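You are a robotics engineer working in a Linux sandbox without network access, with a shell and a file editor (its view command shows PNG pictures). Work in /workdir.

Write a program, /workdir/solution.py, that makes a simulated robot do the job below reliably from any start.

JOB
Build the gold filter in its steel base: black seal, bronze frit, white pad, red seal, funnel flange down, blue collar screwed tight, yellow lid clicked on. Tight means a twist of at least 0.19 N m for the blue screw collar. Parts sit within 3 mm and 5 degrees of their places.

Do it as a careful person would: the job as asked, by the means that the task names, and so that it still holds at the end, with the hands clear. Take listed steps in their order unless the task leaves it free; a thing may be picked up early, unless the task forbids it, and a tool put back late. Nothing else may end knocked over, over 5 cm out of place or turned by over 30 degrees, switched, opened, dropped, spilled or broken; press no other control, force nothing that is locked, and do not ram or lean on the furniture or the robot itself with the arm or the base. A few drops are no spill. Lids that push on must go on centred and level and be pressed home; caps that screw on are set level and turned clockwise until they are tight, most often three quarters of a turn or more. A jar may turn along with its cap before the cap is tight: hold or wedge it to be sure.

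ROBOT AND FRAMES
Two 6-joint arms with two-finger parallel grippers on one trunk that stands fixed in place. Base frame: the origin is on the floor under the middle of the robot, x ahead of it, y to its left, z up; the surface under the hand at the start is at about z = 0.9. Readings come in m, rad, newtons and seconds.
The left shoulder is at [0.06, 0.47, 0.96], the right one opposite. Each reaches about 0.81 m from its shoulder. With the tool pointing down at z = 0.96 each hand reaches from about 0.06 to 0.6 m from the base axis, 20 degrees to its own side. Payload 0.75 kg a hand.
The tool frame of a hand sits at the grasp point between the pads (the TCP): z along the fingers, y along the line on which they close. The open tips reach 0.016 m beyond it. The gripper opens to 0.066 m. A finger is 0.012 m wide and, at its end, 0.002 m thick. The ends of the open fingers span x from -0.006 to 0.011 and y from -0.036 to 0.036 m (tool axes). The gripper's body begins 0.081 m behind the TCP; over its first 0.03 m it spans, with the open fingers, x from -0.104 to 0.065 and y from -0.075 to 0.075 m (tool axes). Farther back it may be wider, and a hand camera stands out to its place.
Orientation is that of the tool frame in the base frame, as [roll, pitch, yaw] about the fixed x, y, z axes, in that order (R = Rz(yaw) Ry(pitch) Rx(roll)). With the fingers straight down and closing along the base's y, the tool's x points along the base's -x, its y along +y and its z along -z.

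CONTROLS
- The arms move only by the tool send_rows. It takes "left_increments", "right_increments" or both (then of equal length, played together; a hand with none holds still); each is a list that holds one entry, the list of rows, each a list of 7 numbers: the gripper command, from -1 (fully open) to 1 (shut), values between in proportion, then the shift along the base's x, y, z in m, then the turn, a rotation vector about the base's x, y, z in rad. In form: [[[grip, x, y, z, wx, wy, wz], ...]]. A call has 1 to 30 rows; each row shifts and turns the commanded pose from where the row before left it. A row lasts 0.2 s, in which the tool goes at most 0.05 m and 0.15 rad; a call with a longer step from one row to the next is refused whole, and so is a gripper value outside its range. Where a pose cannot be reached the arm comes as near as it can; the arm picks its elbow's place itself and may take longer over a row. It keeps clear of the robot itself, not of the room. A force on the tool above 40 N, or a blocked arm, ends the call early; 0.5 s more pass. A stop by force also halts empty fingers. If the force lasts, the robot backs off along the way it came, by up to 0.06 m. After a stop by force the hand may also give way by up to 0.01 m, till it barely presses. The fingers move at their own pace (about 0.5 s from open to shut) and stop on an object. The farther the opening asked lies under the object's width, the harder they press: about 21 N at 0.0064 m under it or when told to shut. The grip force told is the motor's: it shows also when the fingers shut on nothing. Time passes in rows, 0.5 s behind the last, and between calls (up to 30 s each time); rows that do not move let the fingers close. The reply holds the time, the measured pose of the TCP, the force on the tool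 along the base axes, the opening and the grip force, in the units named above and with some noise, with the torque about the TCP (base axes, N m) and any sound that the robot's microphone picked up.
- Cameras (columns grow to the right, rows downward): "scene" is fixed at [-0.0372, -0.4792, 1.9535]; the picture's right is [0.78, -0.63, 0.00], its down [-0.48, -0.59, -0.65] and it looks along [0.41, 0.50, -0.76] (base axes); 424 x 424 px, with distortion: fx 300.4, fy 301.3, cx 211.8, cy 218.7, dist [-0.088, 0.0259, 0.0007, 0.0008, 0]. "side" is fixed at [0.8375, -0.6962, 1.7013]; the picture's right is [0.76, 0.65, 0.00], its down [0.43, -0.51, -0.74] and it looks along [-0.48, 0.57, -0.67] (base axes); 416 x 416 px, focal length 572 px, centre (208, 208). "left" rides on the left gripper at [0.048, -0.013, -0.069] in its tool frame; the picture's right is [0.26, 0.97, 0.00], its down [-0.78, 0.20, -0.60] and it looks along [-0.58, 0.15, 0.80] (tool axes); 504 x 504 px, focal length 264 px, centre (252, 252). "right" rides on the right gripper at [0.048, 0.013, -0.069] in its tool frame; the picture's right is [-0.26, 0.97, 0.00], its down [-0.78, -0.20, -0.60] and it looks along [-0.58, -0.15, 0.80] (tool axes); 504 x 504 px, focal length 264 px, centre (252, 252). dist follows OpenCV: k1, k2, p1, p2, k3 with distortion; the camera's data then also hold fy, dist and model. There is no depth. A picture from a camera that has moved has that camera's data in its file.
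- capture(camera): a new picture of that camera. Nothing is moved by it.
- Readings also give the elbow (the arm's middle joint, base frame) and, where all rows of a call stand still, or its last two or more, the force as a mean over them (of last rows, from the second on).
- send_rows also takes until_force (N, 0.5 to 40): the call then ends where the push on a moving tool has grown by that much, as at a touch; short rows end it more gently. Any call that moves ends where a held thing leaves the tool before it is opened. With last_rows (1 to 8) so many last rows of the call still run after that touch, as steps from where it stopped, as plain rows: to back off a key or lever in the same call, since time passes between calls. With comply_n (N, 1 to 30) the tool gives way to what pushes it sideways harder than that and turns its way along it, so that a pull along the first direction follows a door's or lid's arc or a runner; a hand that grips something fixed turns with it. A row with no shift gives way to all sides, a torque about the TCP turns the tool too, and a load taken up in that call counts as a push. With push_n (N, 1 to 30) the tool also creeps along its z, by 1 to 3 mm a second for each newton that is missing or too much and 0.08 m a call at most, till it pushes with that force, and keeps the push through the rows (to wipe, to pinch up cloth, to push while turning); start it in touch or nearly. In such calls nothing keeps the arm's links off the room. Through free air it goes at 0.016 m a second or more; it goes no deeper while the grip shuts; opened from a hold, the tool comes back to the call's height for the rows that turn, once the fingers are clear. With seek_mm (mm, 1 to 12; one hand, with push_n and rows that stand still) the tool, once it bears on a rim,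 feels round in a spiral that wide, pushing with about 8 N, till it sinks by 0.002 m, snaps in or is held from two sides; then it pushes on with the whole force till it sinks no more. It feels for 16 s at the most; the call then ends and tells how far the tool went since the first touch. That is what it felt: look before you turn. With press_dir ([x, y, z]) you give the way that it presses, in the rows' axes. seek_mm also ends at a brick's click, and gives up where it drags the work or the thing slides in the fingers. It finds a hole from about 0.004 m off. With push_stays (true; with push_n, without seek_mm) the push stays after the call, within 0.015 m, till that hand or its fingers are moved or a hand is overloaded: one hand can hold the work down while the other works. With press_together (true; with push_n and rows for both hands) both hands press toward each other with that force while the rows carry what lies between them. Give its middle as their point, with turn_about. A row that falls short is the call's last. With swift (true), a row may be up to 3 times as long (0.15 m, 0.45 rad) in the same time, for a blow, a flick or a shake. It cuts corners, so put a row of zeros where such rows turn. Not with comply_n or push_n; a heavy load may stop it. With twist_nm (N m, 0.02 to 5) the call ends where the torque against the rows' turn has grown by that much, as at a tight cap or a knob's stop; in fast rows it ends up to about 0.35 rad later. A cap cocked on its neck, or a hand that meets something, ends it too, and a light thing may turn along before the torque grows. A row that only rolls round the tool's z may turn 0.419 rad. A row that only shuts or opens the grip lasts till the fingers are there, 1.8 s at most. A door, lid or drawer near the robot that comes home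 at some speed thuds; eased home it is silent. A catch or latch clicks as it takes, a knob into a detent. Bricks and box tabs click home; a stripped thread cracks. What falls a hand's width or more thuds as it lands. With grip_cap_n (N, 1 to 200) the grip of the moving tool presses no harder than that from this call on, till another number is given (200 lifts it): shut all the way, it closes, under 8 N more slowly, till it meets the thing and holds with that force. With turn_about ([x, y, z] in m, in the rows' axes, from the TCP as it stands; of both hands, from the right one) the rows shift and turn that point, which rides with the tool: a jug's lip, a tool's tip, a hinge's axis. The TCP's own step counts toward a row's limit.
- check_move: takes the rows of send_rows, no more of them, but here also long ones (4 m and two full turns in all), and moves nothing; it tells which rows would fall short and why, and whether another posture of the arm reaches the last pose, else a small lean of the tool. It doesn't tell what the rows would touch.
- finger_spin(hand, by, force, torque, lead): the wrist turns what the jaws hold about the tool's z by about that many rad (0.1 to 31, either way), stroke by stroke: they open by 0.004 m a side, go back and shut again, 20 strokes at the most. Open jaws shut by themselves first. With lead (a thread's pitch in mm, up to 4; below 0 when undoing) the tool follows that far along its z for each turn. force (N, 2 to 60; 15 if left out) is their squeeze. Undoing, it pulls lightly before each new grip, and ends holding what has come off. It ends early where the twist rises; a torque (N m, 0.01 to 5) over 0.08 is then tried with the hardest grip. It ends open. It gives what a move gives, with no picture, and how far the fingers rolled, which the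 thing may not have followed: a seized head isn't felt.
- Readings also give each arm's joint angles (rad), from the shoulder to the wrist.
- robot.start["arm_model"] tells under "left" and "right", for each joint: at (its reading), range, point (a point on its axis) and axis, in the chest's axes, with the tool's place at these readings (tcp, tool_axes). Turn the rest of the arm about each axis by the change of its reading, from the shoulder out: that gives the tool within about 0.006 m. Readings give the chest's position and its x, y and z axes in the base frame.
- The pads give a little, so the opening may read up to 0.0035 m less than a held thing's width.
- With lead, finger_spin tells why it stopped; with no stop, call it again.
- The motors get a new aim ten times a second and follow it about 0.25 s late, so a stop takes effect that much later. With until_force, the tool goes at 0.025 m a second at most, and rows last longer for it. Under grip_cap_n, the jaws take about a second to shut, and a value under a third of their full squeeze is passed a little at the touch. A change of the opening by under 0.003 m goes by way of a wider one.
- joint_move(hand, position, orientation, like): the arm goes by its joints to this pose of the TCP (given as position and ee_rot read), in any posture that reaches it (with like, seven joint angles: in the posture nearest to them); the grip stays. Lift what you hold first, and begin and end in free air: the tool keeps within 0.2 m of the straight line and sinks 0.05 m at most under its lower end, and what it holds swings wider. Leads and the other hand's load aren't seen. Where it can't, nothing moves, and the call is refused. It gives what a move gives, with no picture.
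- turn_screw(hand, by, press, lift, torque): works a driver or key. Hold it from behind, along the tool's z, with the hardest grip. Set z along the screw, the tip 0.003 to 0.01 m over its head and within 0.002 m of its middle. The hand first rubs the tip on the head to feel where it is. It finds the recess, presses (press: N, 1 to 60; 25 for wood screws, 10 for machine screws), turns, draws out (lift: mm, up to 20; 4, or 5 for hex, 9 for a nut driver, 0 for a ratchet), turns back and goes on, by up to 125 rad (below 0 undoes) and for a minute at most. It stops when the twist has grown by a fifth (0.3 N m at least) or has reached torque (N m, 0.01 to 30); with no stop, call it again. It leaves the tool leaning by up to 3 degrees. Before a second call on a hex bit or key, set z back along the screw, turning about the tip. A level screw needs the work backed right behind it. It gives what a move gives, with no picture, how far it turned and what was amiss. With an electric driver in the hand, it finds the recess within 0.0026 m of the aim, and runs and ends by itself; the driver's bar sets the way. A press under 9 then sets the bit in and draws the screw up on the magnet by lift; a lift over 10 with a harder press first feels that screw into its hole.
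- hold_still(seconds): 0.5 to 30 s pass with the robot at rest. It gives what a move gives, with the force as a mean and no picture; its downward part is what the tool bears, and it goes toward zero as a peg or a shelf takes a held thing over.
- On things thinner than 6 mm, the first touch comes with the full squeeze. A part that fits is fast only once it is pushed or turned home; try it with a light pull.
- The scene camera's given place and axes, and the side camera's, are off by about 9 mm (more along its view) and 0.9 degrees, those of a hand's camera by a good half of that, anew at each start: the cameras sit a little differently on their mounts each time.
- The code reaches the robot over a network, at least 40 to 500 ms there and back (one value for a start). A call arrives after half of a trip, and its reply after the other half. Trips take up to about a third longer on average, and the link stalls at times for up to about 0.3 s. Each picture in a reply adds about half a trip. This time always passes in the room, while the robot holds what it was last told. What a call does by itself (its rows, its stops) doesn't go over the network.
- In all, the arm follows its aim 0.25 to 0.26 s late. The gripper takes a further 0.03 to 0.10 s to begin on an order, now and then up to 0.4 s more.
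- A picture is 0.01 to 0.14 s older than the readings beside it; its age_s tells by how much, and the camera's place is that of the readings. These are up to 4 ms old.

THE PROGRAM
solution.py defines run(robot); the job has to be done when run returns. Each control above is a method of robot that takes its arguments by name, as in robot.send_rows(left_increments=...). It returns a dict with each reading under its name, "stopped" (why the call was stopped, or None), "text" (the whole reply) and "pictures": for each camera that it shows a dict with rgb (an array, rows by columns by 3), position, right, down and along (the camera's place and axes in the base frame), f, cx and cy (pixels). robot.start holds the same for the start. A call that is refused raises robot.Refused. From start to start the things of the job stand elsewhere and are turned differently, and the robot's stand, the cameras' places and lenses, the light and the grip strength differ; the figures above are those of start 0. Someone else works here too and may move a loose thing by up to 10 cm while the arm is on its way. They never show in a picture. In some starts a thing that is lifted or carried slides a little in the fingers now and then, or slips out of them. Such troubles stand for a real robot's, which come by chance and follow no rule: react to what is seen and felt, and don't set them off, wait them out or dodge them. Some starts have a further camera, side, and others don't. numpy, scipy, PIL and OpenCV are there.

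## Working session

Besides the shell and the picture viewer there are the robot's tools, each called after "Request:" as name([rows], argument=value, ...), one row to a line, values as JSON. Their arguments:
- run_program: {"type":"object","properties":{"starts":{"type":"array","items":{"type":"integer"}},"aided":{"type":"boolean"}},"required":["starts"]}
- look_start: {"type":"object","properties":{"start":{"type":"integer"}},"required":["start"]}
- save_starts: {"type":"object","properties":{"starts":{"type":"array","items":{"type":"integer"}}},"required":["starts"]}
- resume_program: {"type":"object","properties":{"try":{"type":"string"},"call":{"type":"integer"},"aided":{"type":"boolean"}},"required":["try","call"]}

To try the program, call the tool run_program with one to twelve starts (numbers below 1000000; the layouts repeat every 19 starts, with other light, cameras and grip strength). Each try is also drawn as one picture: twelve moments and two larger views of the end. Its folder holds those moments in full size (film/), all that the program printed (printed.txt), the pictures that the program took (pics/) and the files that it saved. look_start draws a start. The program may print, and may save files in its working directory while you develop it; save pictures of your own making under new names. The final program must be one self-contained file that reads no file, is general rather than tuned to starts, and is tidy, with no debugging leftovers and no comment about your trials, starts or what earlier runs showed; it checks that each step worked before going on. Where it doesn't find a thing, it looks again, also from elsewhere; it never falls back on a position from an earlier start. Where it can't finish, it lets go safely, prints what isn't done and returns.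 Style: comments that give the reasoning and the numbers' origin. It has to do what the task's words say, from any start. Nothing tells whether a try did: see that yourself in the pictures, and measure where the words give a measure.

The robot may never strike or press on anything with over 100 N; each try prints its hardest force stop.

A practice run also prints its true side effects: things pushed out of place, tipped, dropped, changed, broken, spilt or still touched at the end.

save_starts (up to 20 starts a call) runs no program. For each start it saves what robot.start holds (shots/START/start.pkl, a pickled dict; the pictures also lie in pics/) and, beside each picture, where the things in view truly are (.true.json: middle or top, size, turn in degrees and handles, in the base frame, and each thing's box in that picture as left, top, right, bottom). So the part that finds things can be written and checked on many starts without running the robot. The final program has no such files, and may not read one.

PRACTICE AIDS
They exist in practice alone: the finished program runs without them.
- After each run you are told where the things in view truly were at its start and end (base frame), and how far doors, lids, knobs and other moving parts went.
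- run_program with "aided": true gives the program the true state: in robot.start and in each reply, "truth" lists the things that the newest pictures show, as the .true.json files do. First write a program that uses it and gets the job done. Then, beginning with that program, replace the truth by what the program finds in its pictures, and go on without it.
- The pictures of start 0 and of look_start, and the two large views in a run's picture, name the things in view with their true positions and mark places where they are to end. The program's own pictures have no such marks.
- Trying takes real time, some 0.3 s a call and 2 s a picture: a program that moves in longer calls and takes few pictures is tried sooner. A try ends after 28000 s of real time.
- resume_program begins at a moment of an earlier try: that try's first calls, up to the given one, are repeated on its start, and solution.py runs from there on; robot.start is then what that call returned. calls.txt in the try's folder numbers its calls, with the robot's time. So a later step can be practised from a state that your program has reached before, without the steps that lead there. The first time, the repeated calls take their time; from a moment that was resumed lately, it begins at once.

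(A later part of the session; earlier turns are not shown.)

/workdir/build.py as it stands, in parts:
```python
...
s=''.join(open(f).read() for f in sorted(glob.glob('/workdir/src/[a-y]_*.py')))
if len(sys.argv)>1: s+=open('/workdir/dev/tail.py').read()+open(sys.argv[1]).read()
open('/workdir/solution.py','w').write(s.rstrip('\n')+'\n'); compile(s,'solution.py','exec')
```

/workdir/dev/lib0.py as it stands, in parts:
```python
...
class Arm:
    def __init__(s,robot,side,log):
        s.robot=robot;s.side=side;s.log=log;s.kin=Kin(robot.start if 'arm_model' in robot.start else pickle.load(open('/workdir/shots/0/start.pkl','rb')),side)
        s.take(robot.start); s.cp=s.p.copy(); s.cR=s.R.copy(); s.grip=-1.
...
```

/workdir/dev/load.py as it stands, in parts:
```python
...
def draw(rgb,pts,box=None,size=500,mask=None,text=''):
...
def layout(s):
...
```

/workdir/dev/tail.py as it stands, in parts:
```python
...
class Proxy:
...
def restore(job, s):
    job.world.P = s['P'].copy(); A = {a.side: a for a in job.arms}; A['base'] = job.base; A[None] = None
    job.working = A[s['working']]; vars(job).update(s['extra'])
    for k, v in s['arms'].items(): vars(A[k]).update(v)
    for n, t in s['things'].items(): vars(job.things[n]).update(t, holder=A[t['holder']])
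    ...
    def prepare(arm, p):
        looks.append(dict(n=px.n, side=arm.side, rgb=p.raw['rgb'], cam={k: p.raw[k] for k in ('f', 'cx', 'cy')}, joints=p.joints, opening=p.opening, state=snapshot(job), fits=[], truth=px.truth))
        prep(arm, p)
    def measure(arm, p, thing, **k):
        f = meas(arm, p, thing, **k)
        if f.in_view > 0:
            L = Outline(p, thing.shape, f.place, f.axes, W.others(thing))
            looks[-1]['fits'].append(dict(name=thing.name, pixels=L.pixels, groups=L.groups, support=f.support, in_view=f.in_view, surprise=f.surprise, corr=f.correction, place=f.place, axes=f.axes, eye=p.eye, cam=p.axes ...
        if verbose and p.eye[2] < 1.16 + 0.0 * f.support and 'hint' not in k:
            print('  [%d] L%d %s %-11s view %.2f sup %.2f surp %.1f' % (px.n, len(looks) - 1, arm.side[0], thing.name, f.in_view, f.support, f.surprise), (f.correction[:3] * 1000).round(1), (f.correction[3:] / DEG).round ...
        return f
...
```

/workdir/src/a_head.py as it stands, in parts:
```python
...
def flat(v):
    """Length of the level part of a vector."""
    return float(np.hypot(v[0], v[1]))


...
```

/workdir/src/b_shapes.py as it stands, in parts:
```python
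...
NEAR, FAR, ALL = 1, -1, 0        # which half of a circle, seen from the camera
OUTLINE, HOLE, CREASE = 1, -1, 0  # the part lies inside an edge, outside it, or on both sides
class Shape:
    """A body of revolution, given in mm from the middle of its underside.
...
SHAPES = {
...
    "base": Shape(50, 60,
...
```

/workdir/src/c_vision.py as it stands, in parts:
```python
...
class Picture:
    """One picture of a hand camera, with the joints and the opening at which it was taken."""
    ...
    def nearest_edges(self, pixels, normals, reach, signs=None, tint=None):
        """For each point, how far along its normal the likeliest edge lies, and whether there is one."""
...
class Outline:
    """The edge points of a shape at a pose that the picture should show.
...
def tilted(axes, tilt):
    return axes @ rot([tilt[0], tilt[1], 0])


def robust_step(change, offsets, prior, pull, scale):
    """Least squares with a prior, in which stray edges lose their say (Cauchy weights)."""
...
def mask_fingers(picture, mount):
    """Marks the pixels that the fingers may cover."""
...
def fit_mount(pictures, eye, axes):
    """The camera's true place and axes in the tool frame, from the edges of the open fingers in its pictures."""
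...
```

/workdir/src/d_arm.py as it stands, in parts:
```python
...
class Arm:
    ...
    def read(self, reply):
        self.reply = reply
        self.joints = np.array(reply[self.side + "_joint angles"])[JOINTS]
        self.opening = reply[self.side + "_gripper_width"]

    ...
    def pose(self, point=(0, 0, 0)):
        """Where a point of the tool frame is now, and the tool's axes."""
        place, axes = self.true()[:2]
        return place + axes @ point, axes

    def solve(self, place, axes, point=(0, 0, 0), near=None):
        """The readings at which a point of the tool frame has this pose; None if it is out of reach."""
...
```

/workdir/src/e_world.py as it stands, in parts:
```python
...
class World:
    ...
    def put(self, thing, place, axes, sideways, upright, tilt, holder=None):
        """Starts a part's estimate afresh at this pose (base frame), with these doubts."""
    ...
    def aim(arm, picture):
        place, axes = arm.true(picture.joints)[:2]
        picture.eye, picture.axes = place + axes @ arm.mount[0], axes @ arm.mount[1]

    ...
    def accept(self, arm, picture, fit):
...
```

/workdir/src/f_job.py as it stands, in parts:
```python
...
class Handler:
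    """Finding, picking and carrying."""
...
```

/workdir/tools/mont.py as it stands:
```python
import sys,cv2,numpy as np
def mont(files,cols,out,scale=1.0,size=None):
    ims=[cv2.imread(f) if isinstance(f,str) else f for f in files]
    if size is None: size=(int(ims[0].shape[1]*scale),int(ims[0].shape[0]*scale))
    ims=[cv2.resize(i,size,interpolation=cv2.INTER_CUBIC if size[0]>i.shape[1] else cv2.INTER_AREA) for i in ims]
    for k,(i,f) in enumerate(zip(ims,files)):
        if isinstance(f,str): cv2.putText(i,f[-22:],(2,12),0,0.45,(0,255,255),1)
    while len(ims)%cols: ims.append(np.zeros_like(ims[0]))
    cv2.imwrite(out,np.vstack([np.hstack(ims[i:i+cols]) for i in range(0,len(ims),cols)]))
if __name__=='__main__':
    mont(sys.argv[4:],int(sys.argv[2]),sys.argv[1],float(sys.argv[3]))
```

View /workdir/view/a.png

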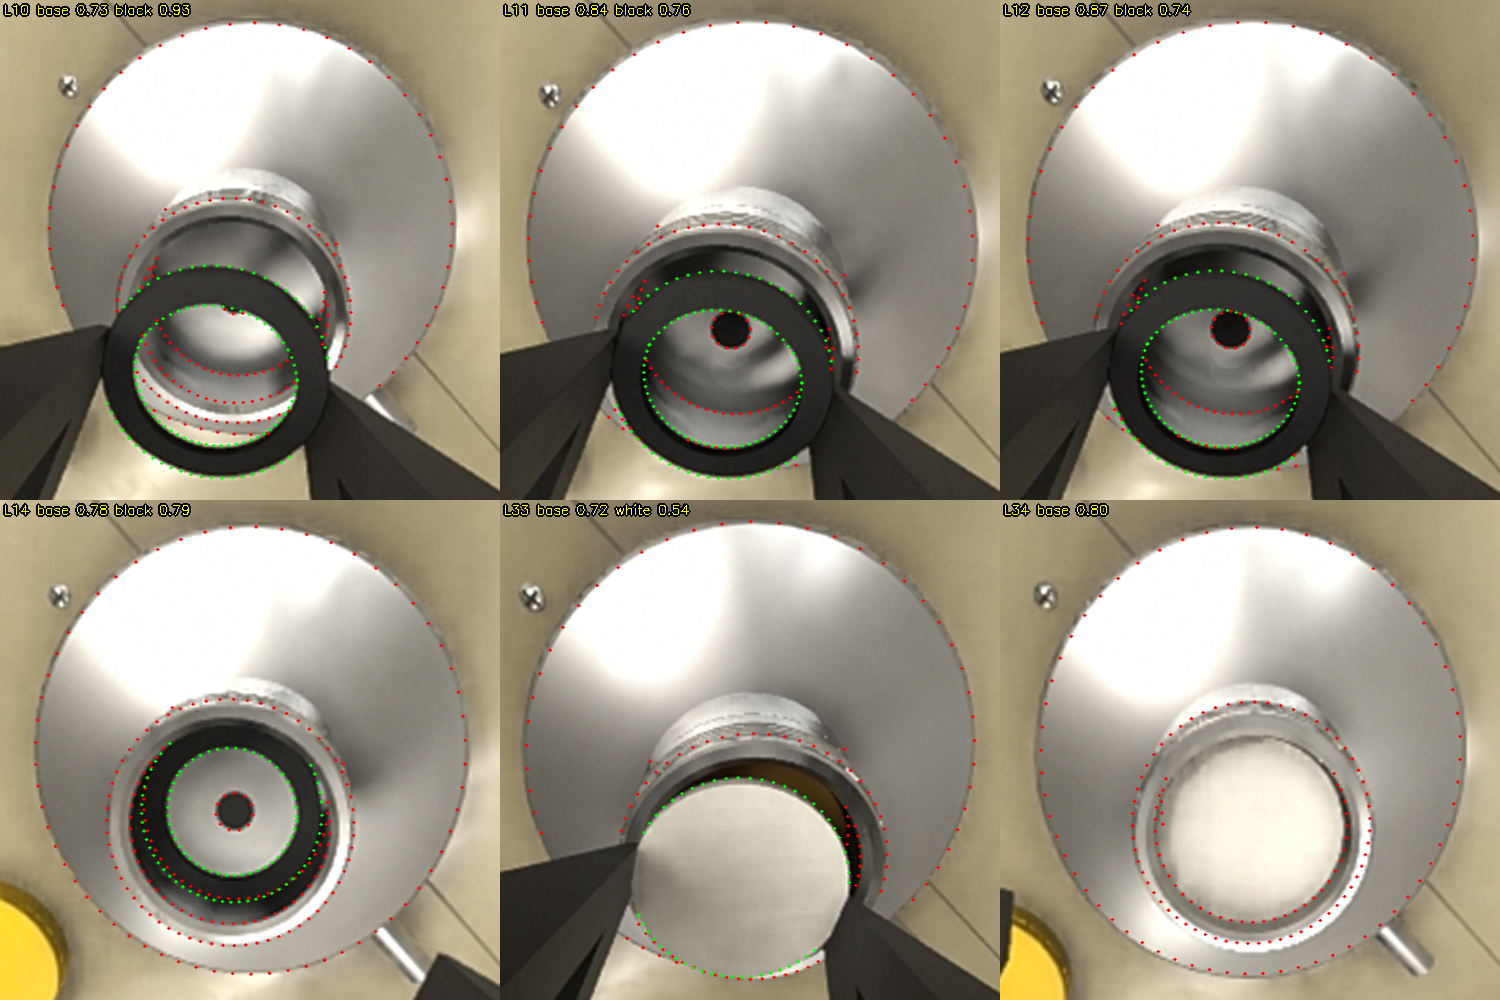

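```bash
cd /workdir; python - <<'E'
exec(open('/workdir/dev/load.py').read())
log=pickle.load(open('runs/003_start0/log.pkl','rb'))
P=[e for e in log if e['kind']=='pic']
L=pickle.load(open('runs/009_start1/log.pkl','rb'))['looks']
f=[f for f in L[14]['fits']][1]; c=f['pixels'].mean(0)
mont([draw(P[4]['pic']['rgb'],[],(178,130,190),700),draw(P[5]['pic']['rgb'],[],(178,130,220),700),draw(P[2]['pic']['rgb'],[],(208,178,140),700),draw(L[14]['rgb'],[],(*c,130),700)],2,'view/a.png')
E
```

```text
(no output)
```

View /workdir/view/a.png

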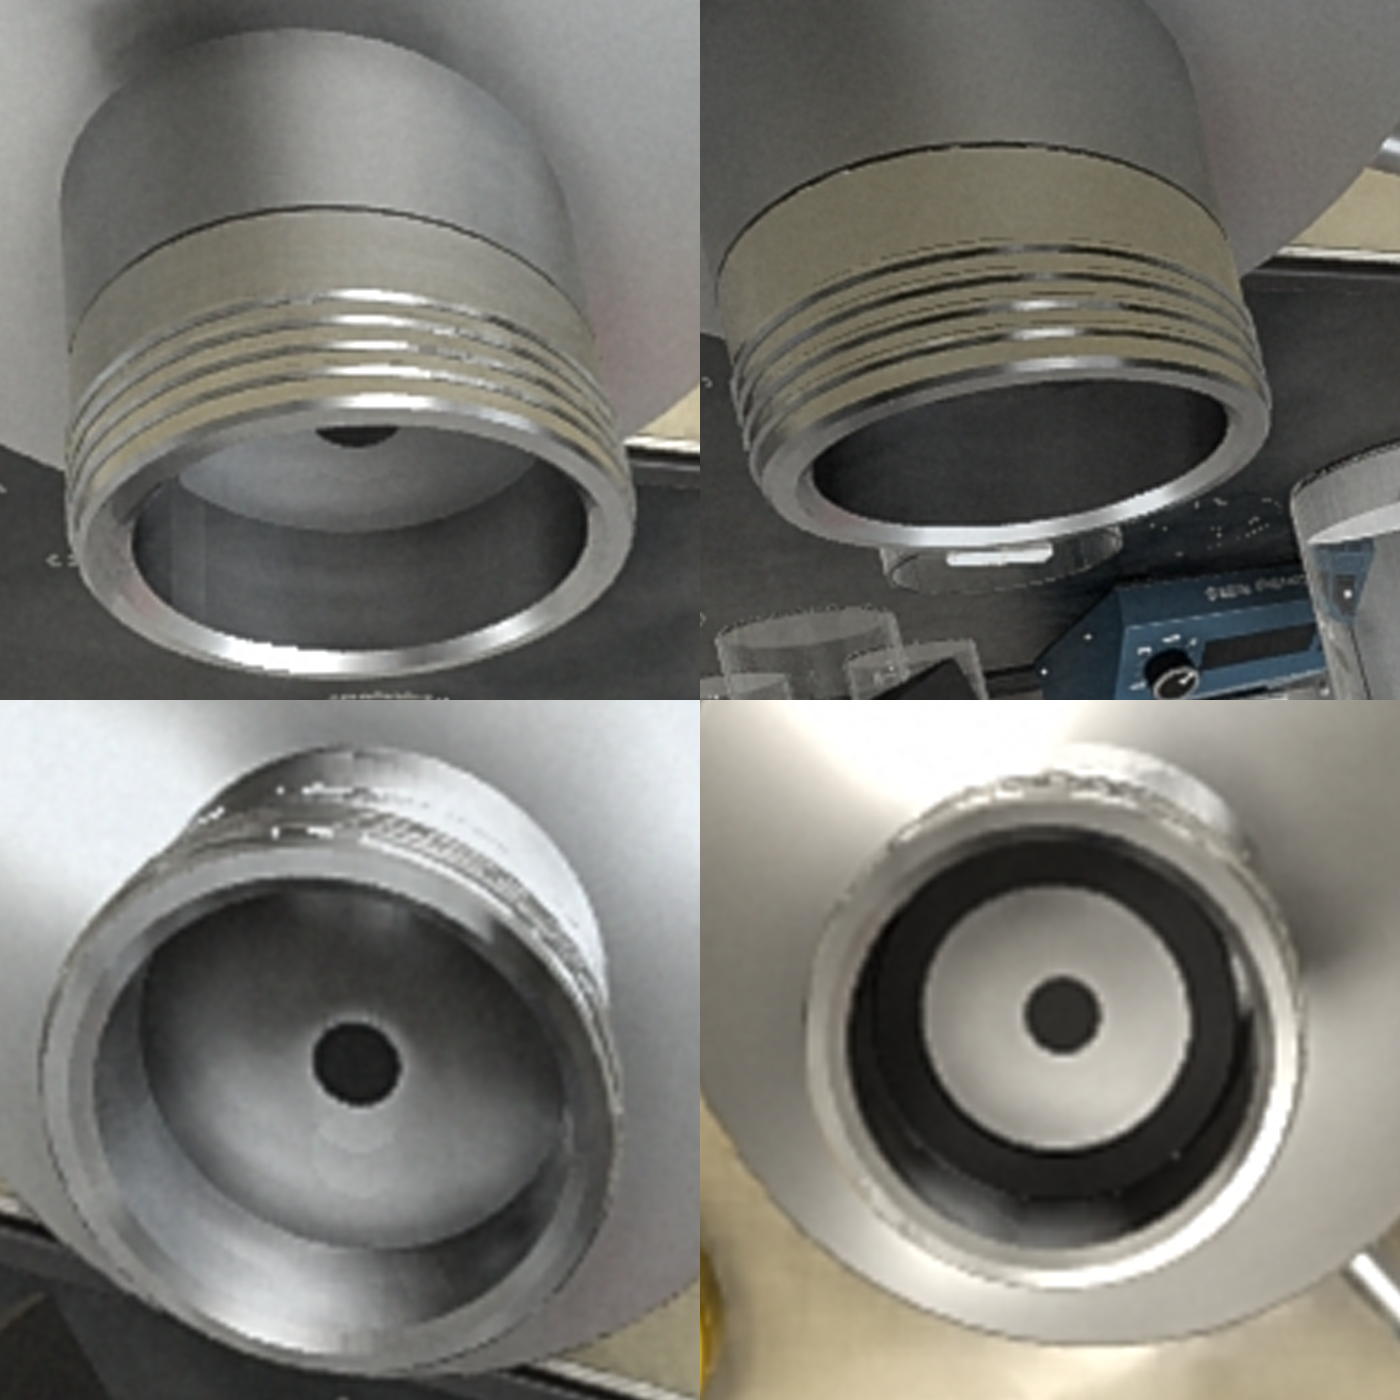

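```bash
cd /workdir; cat > dev/geo.py <<'E'
exec(open('/workdir/dev/load.py').read())
exec(open('/workdir/dev/tail.py').read())
class R_: pass
def views(run,name,minsup=0.55,maxd=0.25,step=1,pred=None):
    D=pickle.load(open(glob.glob(f'/workdir/runs/{run}*')[0]+'/log.pkl','rb')); r=R_(); r.start=D['start']; H=Handler(r); out=[]
    for i,l in enumerate(D['looks']):
        for f in l['fits']:
            if f['name']==name and f['support']>minsup and f['in_view']>.35 and np.linalg.norm(f['place']-f['eye'])<maxd:
                restore(H,l['state']); a=getattr(H,l['side'])
                if pred and not pred(H): continue
                p=Picture(dict(l['cam'],rgb=l['rgb']),l['joints'],l['opening']); a.joints=l['joints']; mask_fingers(p,a.mount); H.world.aim(a,p)
                # others, moved along with the fit
                th=H.things[name]; p0,a0=th.pose(); oth=[]
                for o in H.things.values():
                    if o.known and o is not th:
                        op,oa=o.pose()
                        if flat(op-p0)>.15: continue
                        if isinstance(o.holder,Arm): op=f['eye']+f['cam']@p.axes.T@(op-p.eye); oa=f['cam']@p.axes.T@oa
                        elif not isinstance(th.holder,Arm): op=op+f['place']-p0
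                        oth.append((o.shape,op,oa))
                p.eye,p.axes=f['eye'],f['cam']; p.slope=p.colour=None
                out.append([p,f['place'].copy(),f['axes'].copy(),oth,f'{run} L{i}']); break
    return out[::step]
def bundle(V,make,g,free,reaches=(3,3,2,2,1.5,1.5,1.5),name=None):
    g=dict(g)
    def mk(g):
        s=make(g)
        if name: SHAPES[name]=s
        return s
    for reach in reaches:
        N=np.eye(len(free))/1.0**2; b=np.zeros(len(free)); sup=[]; keep=[]
        for v in V:
            p,pl,ax,oth=v[:4]; sh=mk(g); L=Outline(p,sh,pl,ax,oth)
            if len(L.pixels)<15: continue
            off,found=p.nearest_edges(L.pixels,L.normals,reach,L.signs,sh.tint); G=[]
            for k in free:
                h=dict(g); h[k]+=1e-5; M=Outline(p,mk(h),pl,ax,oth)
                G.append(((M.pixels-L.pixels)*L.normals).sum(1)/1e-5 if len(M.pixels)==len(L.pixels) else 0*off)
            G=np.array(G).reshape(len(free),len(off)).T; A=L.change; pr=np.diag(1/np.array([.01]*3+[.05]*2)**2)
            st,_=robust_step(A[found],off[found],pr,np.zeros(5),reach/3); res=off-A@st
            w=found/(1+(res/(reach/3))**2)/.36; AA=np.linalg.inv(A.T@(A*w[:,None])+pr); AG=A.T@(G*w[:,None])
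            N+=G.T@(G*w[:,None])-AG.T@AA@AG; b+=G.T@(w*res); keep.append((v,st,AA@AG))
            sup+=[(k,(found&(abs(res)<.9))[L.groups==k].mean(),np.median(res[L.groups==k])) for k in set(L.groups)]
        d=np.linalg.solve(N,b)*1.3 if free else np.zeros(0)
        for k,x in zip(free,d): g[k]+=x
        for v,st,K in keep: st=st-K@d; v[1]=v[1]+st[:3]; v[2]=tilted(v[2],st[3:])
    mk(g); sup=np.array(sup); print({k:round(float(x),2) for k,x in g.items()})
    print('  '.join('%d: %.2f %+.2f/%.2f'%(k,sup[sup[:,0]==k,1].mean(),np.median(sup[sup[:,0]==k,2]),np.std(sup[sup[:,0]==k,2])) for k in sorted(set(sup[:,0]))))
    return g
def overlay(V,shape,size=480,cols=3):
    ims=[]
    for p,pl,ax,oth,tag in V:
        L=Outline(p,shape,pl,ax,oth); ims.append(draw(p.raw_rgb if hasattr(p,'raw_rgb') else p.rgb,[L.pixels[L.groups==k] for k in sorted(set(L.groups))],size=size,text=tag))
    mont(ims,cols,'/workdir/view/a.png')
def views003(tag,name,lev=.9):
    log=pickle.load(open('/workdir/runs/003_start0/log.pkl','rb')); r=R_(); r.start=pickle.load(open('/workdir/shots/0/start.pkl','rb')); H=Handler(r); a=H.right; out=[]
    P=[e for e in log if e['kind']=='pic']
    a.mount=fit_mount([Picture(P[i]['pic'],None,.066) for i in (17,20,21)],*a.mount); th=H.things[name]; H.world.put(th,layout(0)[name],np.eye(3),.003,.001,.003)
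    for i,e in enumerate(P):
        if e['tag']!=tag: continue
        a.read(e['r']); p=Picture(e['pic'],a.joints,a.opening); H.world.prepare(a,p); f=H.world.measure(a,p,th); eye,cam=p.eye,p.axes
        if f.support>.5 and f.in_view>.3: H.world.accept(a,p,f); p.eye,p.axes=eye,cam; out.append([p,f.place,f.axes,[],f'003 {i}'])
    return out
E
cat > /tmp/g1.py <<'E'
exec(open('/workdir/dev/geo.py').read())
def make(g):
    return Shape(50,60,[(50,g['zf'],FAR,CREASE),(50,g['zf'],NEAR,CREASE),(50,g['zb'],NEAR,CREASE),(g['ro'],g['zo'],FAR,CREASE),(g['rb'],g['zc'],ALL,CREASE),(g['rb'],g['zw'],FAR,CREASE),(g['rd'],g['zw'],ALL,CREASE),(g['rn'],g['zn'],NEAR,CREASE),(g['rt'],60,NEAR,CREASE)],
      [(50,3,22),(g['rn'],30,43)],[(0,50,0,g['zf']),(0,g['rn'],0,g['zw']),(g['rb'],23.4,g['zw'],g['zc']),(21,22.8,58,60)],(42,24),[(0,0)]*3,None)
g=dict(zf=23.3,zb=2,ro=23.3,zo=59.3,rb=19.1,zc=58,zw=44,rd=3.9,rn=23.4,zn=28,rt=21)
SHAPES['base']=make(g)
V=views003('steel filter base','base')+views('009','base',step=2); print(len(V))
g=bundle(V,make,g,[]); g=bundle(V,make,g,[k for k in g if k!='zw'],(3,3,2,2,2,2,1.5,1.5,1.5,1.5))
overlay([V[i] for i in (1,2,3,4,5,11)],make(g),500)
E
python /tmp/g1.py
```

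```text
20
{'zf': 23.3, 'zb': 2.0, 'ro': 23.3, 'zo': 59.3, 'rb': 19.1, 'zc': 58.0, 'zw': 44.0, 'rd': 3.9, 'rn': 23.4, 'zn': 28.0, 'rt': 21.0}
0: 0.84 -0.12/0.18  1: 0.44 -0.07/0.83  2: 0.49 -0.36/0.77  3: 0.80 -0.18/0.20  4: 0.71 +0.51/0.32  5: 0.73 +0.07/0.30  6: 1.00 -0.07/0.06  7: 0.90 +0.16/0.38  8: 0.95 -0.17/0.25  9: 0.50 -0.05/0.20  10: 1.00 +0.34/0.00  11: 0.64 -0.44/0.70  12: 0.68 -0.49/0.86
{'zf': 23.9, 'zb': -6.99, 'ro': 23.02, 'zo': 60.33, 'rb': 19.6, 'zc': 58.69, 'zw': 44.0, 'rd': 3.94, 'rn': 23.51, 'zn': 27.4, 'rt': 21.04}
0: 0.88 -0.02/0.11  1: 0.97 +0.20/0.22  2: 0.45 +0.01/0.39  3: 0.88 +0.00/0.13  4: 0.90 -0.03/0.15  5: 0.71 -0.02/0.15  6: 1.00 -0.03/0.13  7: 0.91 +0.04/0.28  8: 0.91 -0.01/0.26  9: 0.83 -0.27/0.37  10: 1.00 +0.21/0.04  11: 0.65 -0.12/0.68  12: 0.69 +0.00/0.59
```

View /workdir/view/a.png

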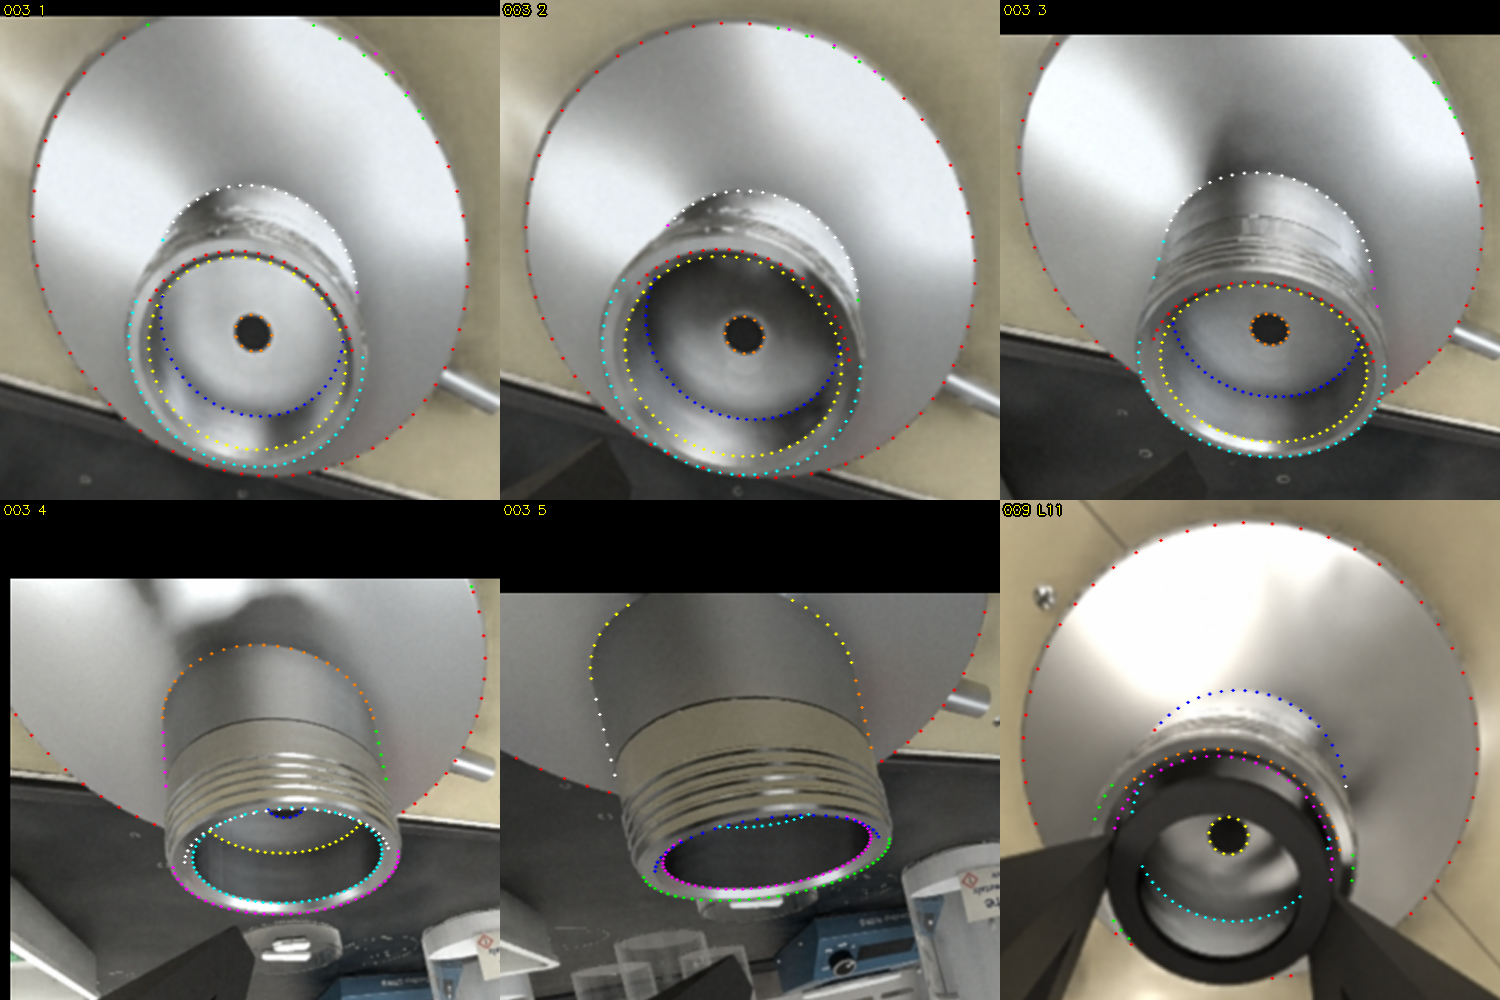

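```bash
cd /workdir && ls -la . src dev tools && cat build.py && cat src/a_head.py src/b_shapes.py
```

```text
.:
total 104
drwxr-xr-x 10 agent agent  4096 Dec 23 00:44 .
drwxr-xr-x 22 root  root   4096 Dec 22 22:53 ..
-rw-r--r--  1 agent agent   273 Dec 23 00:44 build.py
drwxr-xr-x  3 agent agent  4096 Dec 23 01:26 dev
drwxr-xr-x  2 agent agent  4096 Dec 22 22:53 pics
drwxr-xr-x 20 agent agent  4096 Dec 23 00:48 runs
drwxr-xr-x 21 agent agent  4096 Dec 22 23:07 shots
-rw-r--r--  1 agent agent 58960 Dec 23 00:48 solution.py
drwxr-xr-x  2 agent agent  4096 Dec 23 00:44 src
drwxr-xr-x  3 agent agent  4096 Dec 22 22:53 start0
drwxr-xr-x  2 agent agent  4096 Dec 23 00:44 tools
drwxr-xr-x  2 agent agent  4096 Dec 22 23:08 view

dev:
total 48
drwxr-xr-x  3 agent agent 4096 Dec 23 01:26 .
drwxr-xr-x 10 agent agent 4096 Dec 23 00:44 ..
drwxr-xr-x  2 agent agent 4096 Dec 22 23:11 __pycache__
-rw-r--r--  1 agent agent 3183 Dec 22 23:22 fing.py
-rw-r--r--  1 agent agent 4144 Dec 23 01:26 geo.py
-rw-r--r--  1 agent agent 3519 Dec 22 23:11 lib0.py
-rw-r--r--  1 agent agent 1806 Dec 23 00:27 load.py
-rw-r--r--  1 agent agent 5438 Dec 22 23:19 met.py
-rw-r--r--  1 agent agent 3857 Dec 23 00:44 tail.py
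-rw-r--r--  1 agent agent  497 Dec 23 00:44 x1.py

src:
total 72
drwxr-xr-x  2 agent agent  4096 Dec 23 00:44 .
drwxr-xr-x 10 agent agent  4096 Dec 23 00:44 ..
-rw-r--r--  1 agent agent  1539 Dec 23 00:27 a_head.py
-rw-r--r--  1 agent agent  3767 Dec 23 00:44 b_shapes.py
-rw-r--r--  1 agent agent 18619 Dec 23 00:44 c_vision.py
-rw-r--r--  1 agent agent  8931 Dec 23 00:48 d_arm.py
-rw-r--r--  1 agent agent  7457 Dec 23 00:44 e_world.py
-rw-r--r--  1 agent agent 14293 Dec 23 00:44 f_job.py

tools:
total 20
drwxr-xr-x  2 agent agent 4096 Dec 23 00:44 .
drwxr-xr-x 10 agent agent 4096 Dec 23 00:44 ..
-rw-r--r--  1 agent agent  709 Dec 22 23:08 mont.py
-rw-r--r--  1 agent agent 1069 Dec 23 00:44 show.py
-rw-r--r--  1 agent agent  779 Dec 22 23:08 table.py
import sys,glob
s=''.join(open(f).read() for f in sorted(glob.glob('/workdir/src/[a-y]_*.py')))
if len(sys.argv)>1: s+=open('/workdir/dev/tail.py').read()+open(sys.argv[1]).read()
open('/workdir/solution.py','w').write(s.rstrip('\n')+'\n'); compile(s,'solution.py','exec')
"""Assemble the gold filter in its steel base with two soft-jointed arms.

The joint readings put the hand millimetres and degrees from where it is, and the discs
have under a millimetre of play in the well. So all is steered by the hand cameras: every
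part is a body of revolution whose outline is fitted to the picture, and one Kalman filter
turns these fits into the places of the parts and the errors of the joints.
"""
import cv2
import numpy as np
from scipy.spatial.transform import Rotation

MM = 0.001
DEG = np.pi / 180
BENCH = 0.9                      # height of the bench, from the task's description
UP = np.array([0.0, 0.0, 1.0])


class Trouble(Exception):
    """A step failed in a way that trying again does not mend."""


def rot(vector):
    return cv2.Rodrigues(np.asarray(vector, float))[0]


def rotvec(R):
    return Rotation.from_matrix(R).as_rotvec()


def unit(v):
    return v / np.linalg.norm(v, axis=-1, keepdims=True)


def flat(v):
    """Length of the level part of a vector."""
    return float(np.hypot(v[0], v[1]))


def swing(a, b):
    """Rotation vector of the shortest turn from direction a to direction b."""
    cross = np.cross(a, b)
    sine = np.linalg.norm(cross)
    return cross * (np.arctan2(sine, a @ b) / max(sine, 1e-12))


def angle(a, b):
    return float(np.linalg.norm(swing(a, b)))


def tool_axes(heading, tilt):
    """Fingers down, then tilted about their closing line to point along the heading."""
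    return rot(UP * heading) @ rot([0, -tilt, 0]) @ np.diag([-1.0, 1.0, -1.0])


# ---------------------------------------------------------------- the parts

NEAR, FAR, ALL = 1, -1, 0        # which half of a circle, seen from the camera
OUTLINE, HOLE, CREASE = 1, -1, 0  # the part lies inside an edge, outside it, or on both sides


class Shape:
    """A body of revolution, given in mm from the middle of its underside.

    rings: circular edges (radius, height, half, kind); walls: upright outlines (radius, from, to);
    solids: hollow cylinders that hide things (bore, radius, from, to); face: a circle on its top side.
    Colours are (lightness, red - green, yellow - blue) in log units, less those of the bench:
    colour holds their lower and upper bounds on the face, tint the way in which the part
    stands out from whatever is behind it.
    """

    def __init__(self, radius, height, rings, walls, solids, face, colour, tint):
        self.radius, self.height = radius * MM, height * MM
        self.rings = [(r * MM, z * MM, half, kind) for r, z, half, kind in rings]
        self.walls = np.array(walls, float) * MM
        self.solids = np.array(solids, float) * MM
        self.face = np.array(face, float) * MM
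        self.colour = np.array(colour, float)
        self.tint = tint
        self.support, self.likeness = (0.6, 0.6) if height > 30 else (0.6, 0.88)


def disc(height, bore, colour, tint):
    rings = [(18.5, height, FAR, OUTLINE), (18.5, 0, NEAR, OUTLINE)]
    if bore:
        rings += [(bore, height, NEAR, HOLE), (bore, 0, FAR, HOLE)]
    return Shape(18.5, height, rings, [], [(bore, 18.5, 0, height)], (16 if bore else 12, height), colour, tint)


# Outer sizes are those of the parts; the inner edges were measured in close views from several sides.
SHAPES = {
    "black seal": disc(3, 13.5, [(-1.6, -0.5), (-0.2, 0.08), (-0.4, -0.05)], (-1.2, 0, 0)),
    "bronze frit": disc(4, 0, [(-1.1, -0.2), (0.16, 0.4), (0.3, 0.85)], (-0.2, 0.7, 0.7)),
    "white pad": disc(2, 0, [(0.08, 0.8), (-0.18, 0.04), (-0.4, -0.06)], (2.0, 0, 0)),
    "red seal": disc(3, 13.5, [(-1.0, 0.0), (0.45, 1.2), (0.0, 0.65)], (0, 1.4, 0)),
    "base": Shape(50, 60,
                  [(50, 23.3, FAR, CREASE), (50, 23.3, NEAR, CREASE), (50, 2, NEAR, CREASE), (23.6, 60, ALL, CREASE),
                   (19.3, 58.5, FAR, CREASE), (19.3, 45, FAR, CREASE), (3.9, 45, ALL, CREASE)],
                  [(50, 3, 22), (23.4, 30, 43)],
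                  [(0, 50, 0, 23.3), (0, 23.4, 0, 45), (19.3, 23.6, 45, 60)],
                  (42, 24), [(-0.7, 0.6), (-0.15, 0.02), (-0.35, -0.09)], None),
    "funnel": Shape(22.5, 60,
                    [(20.1, 60, FAR, OUTLINE), (20.1, 60, NEAR, CREASE), (17, 60, ALL, CREASE),
                     (22.5, 7.9, FAR, OUTLINE), (22.5, 4.4, NEAR, OUTLINE),
                     (14.6, 8.5, NEAR, HOLE), (14.6, 4, FAR, HOLE)],
                    [(20.1, 25, 57)], [(0, 20.1, 4, 60)],
                    (18.5, 8), [(-0.4, 0.3), (-0.15, 0.02), (-0.3, -0.09)], (0, -3, -8)),
    "collar": Shape(28.5, 20,
                    [(27.7, 20, FAR, OUTLINE), (20, 20, NEAR, HOLE), (20, 20, FAR, CREASE),
                     (28.2, 2, NEAR, OUTLINE), (24.5, 2, FAR, HOLE)],
                    [(28.4, 3, 16)], [(24.5, 28.2, 2, 17), (20, 27.7, 16.4, 20)],
                    (24, 20), [(-1.2, 0.2), (-0.6, 0.0), (-1.6, -0.5)], (0, 0, -1.0)),
    "lid": Shape(23.5, 12,
                 [(23.1, 12, FAR, OUTLINE), (23.1, 12, NEAR, CREASE), (23.3, 1, NEAR, OUTLINE)],
                 [(23.3, 2, 9)], [(0, 23.3, 1, 12)],
                 (14, 12), [(-0.5, 0.3), (-0.1, 0.19), (0.35, 1.7)], (0, 0, 1.0)),
}
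DISCS = ("black seal", "bronze frit", "white pad", "red seal")
COLOURFUL = ("collar", "red seal", "bronze frit", "lid")
PEDESTAL = 15 * MM               # the discs lie on posts of this height
```

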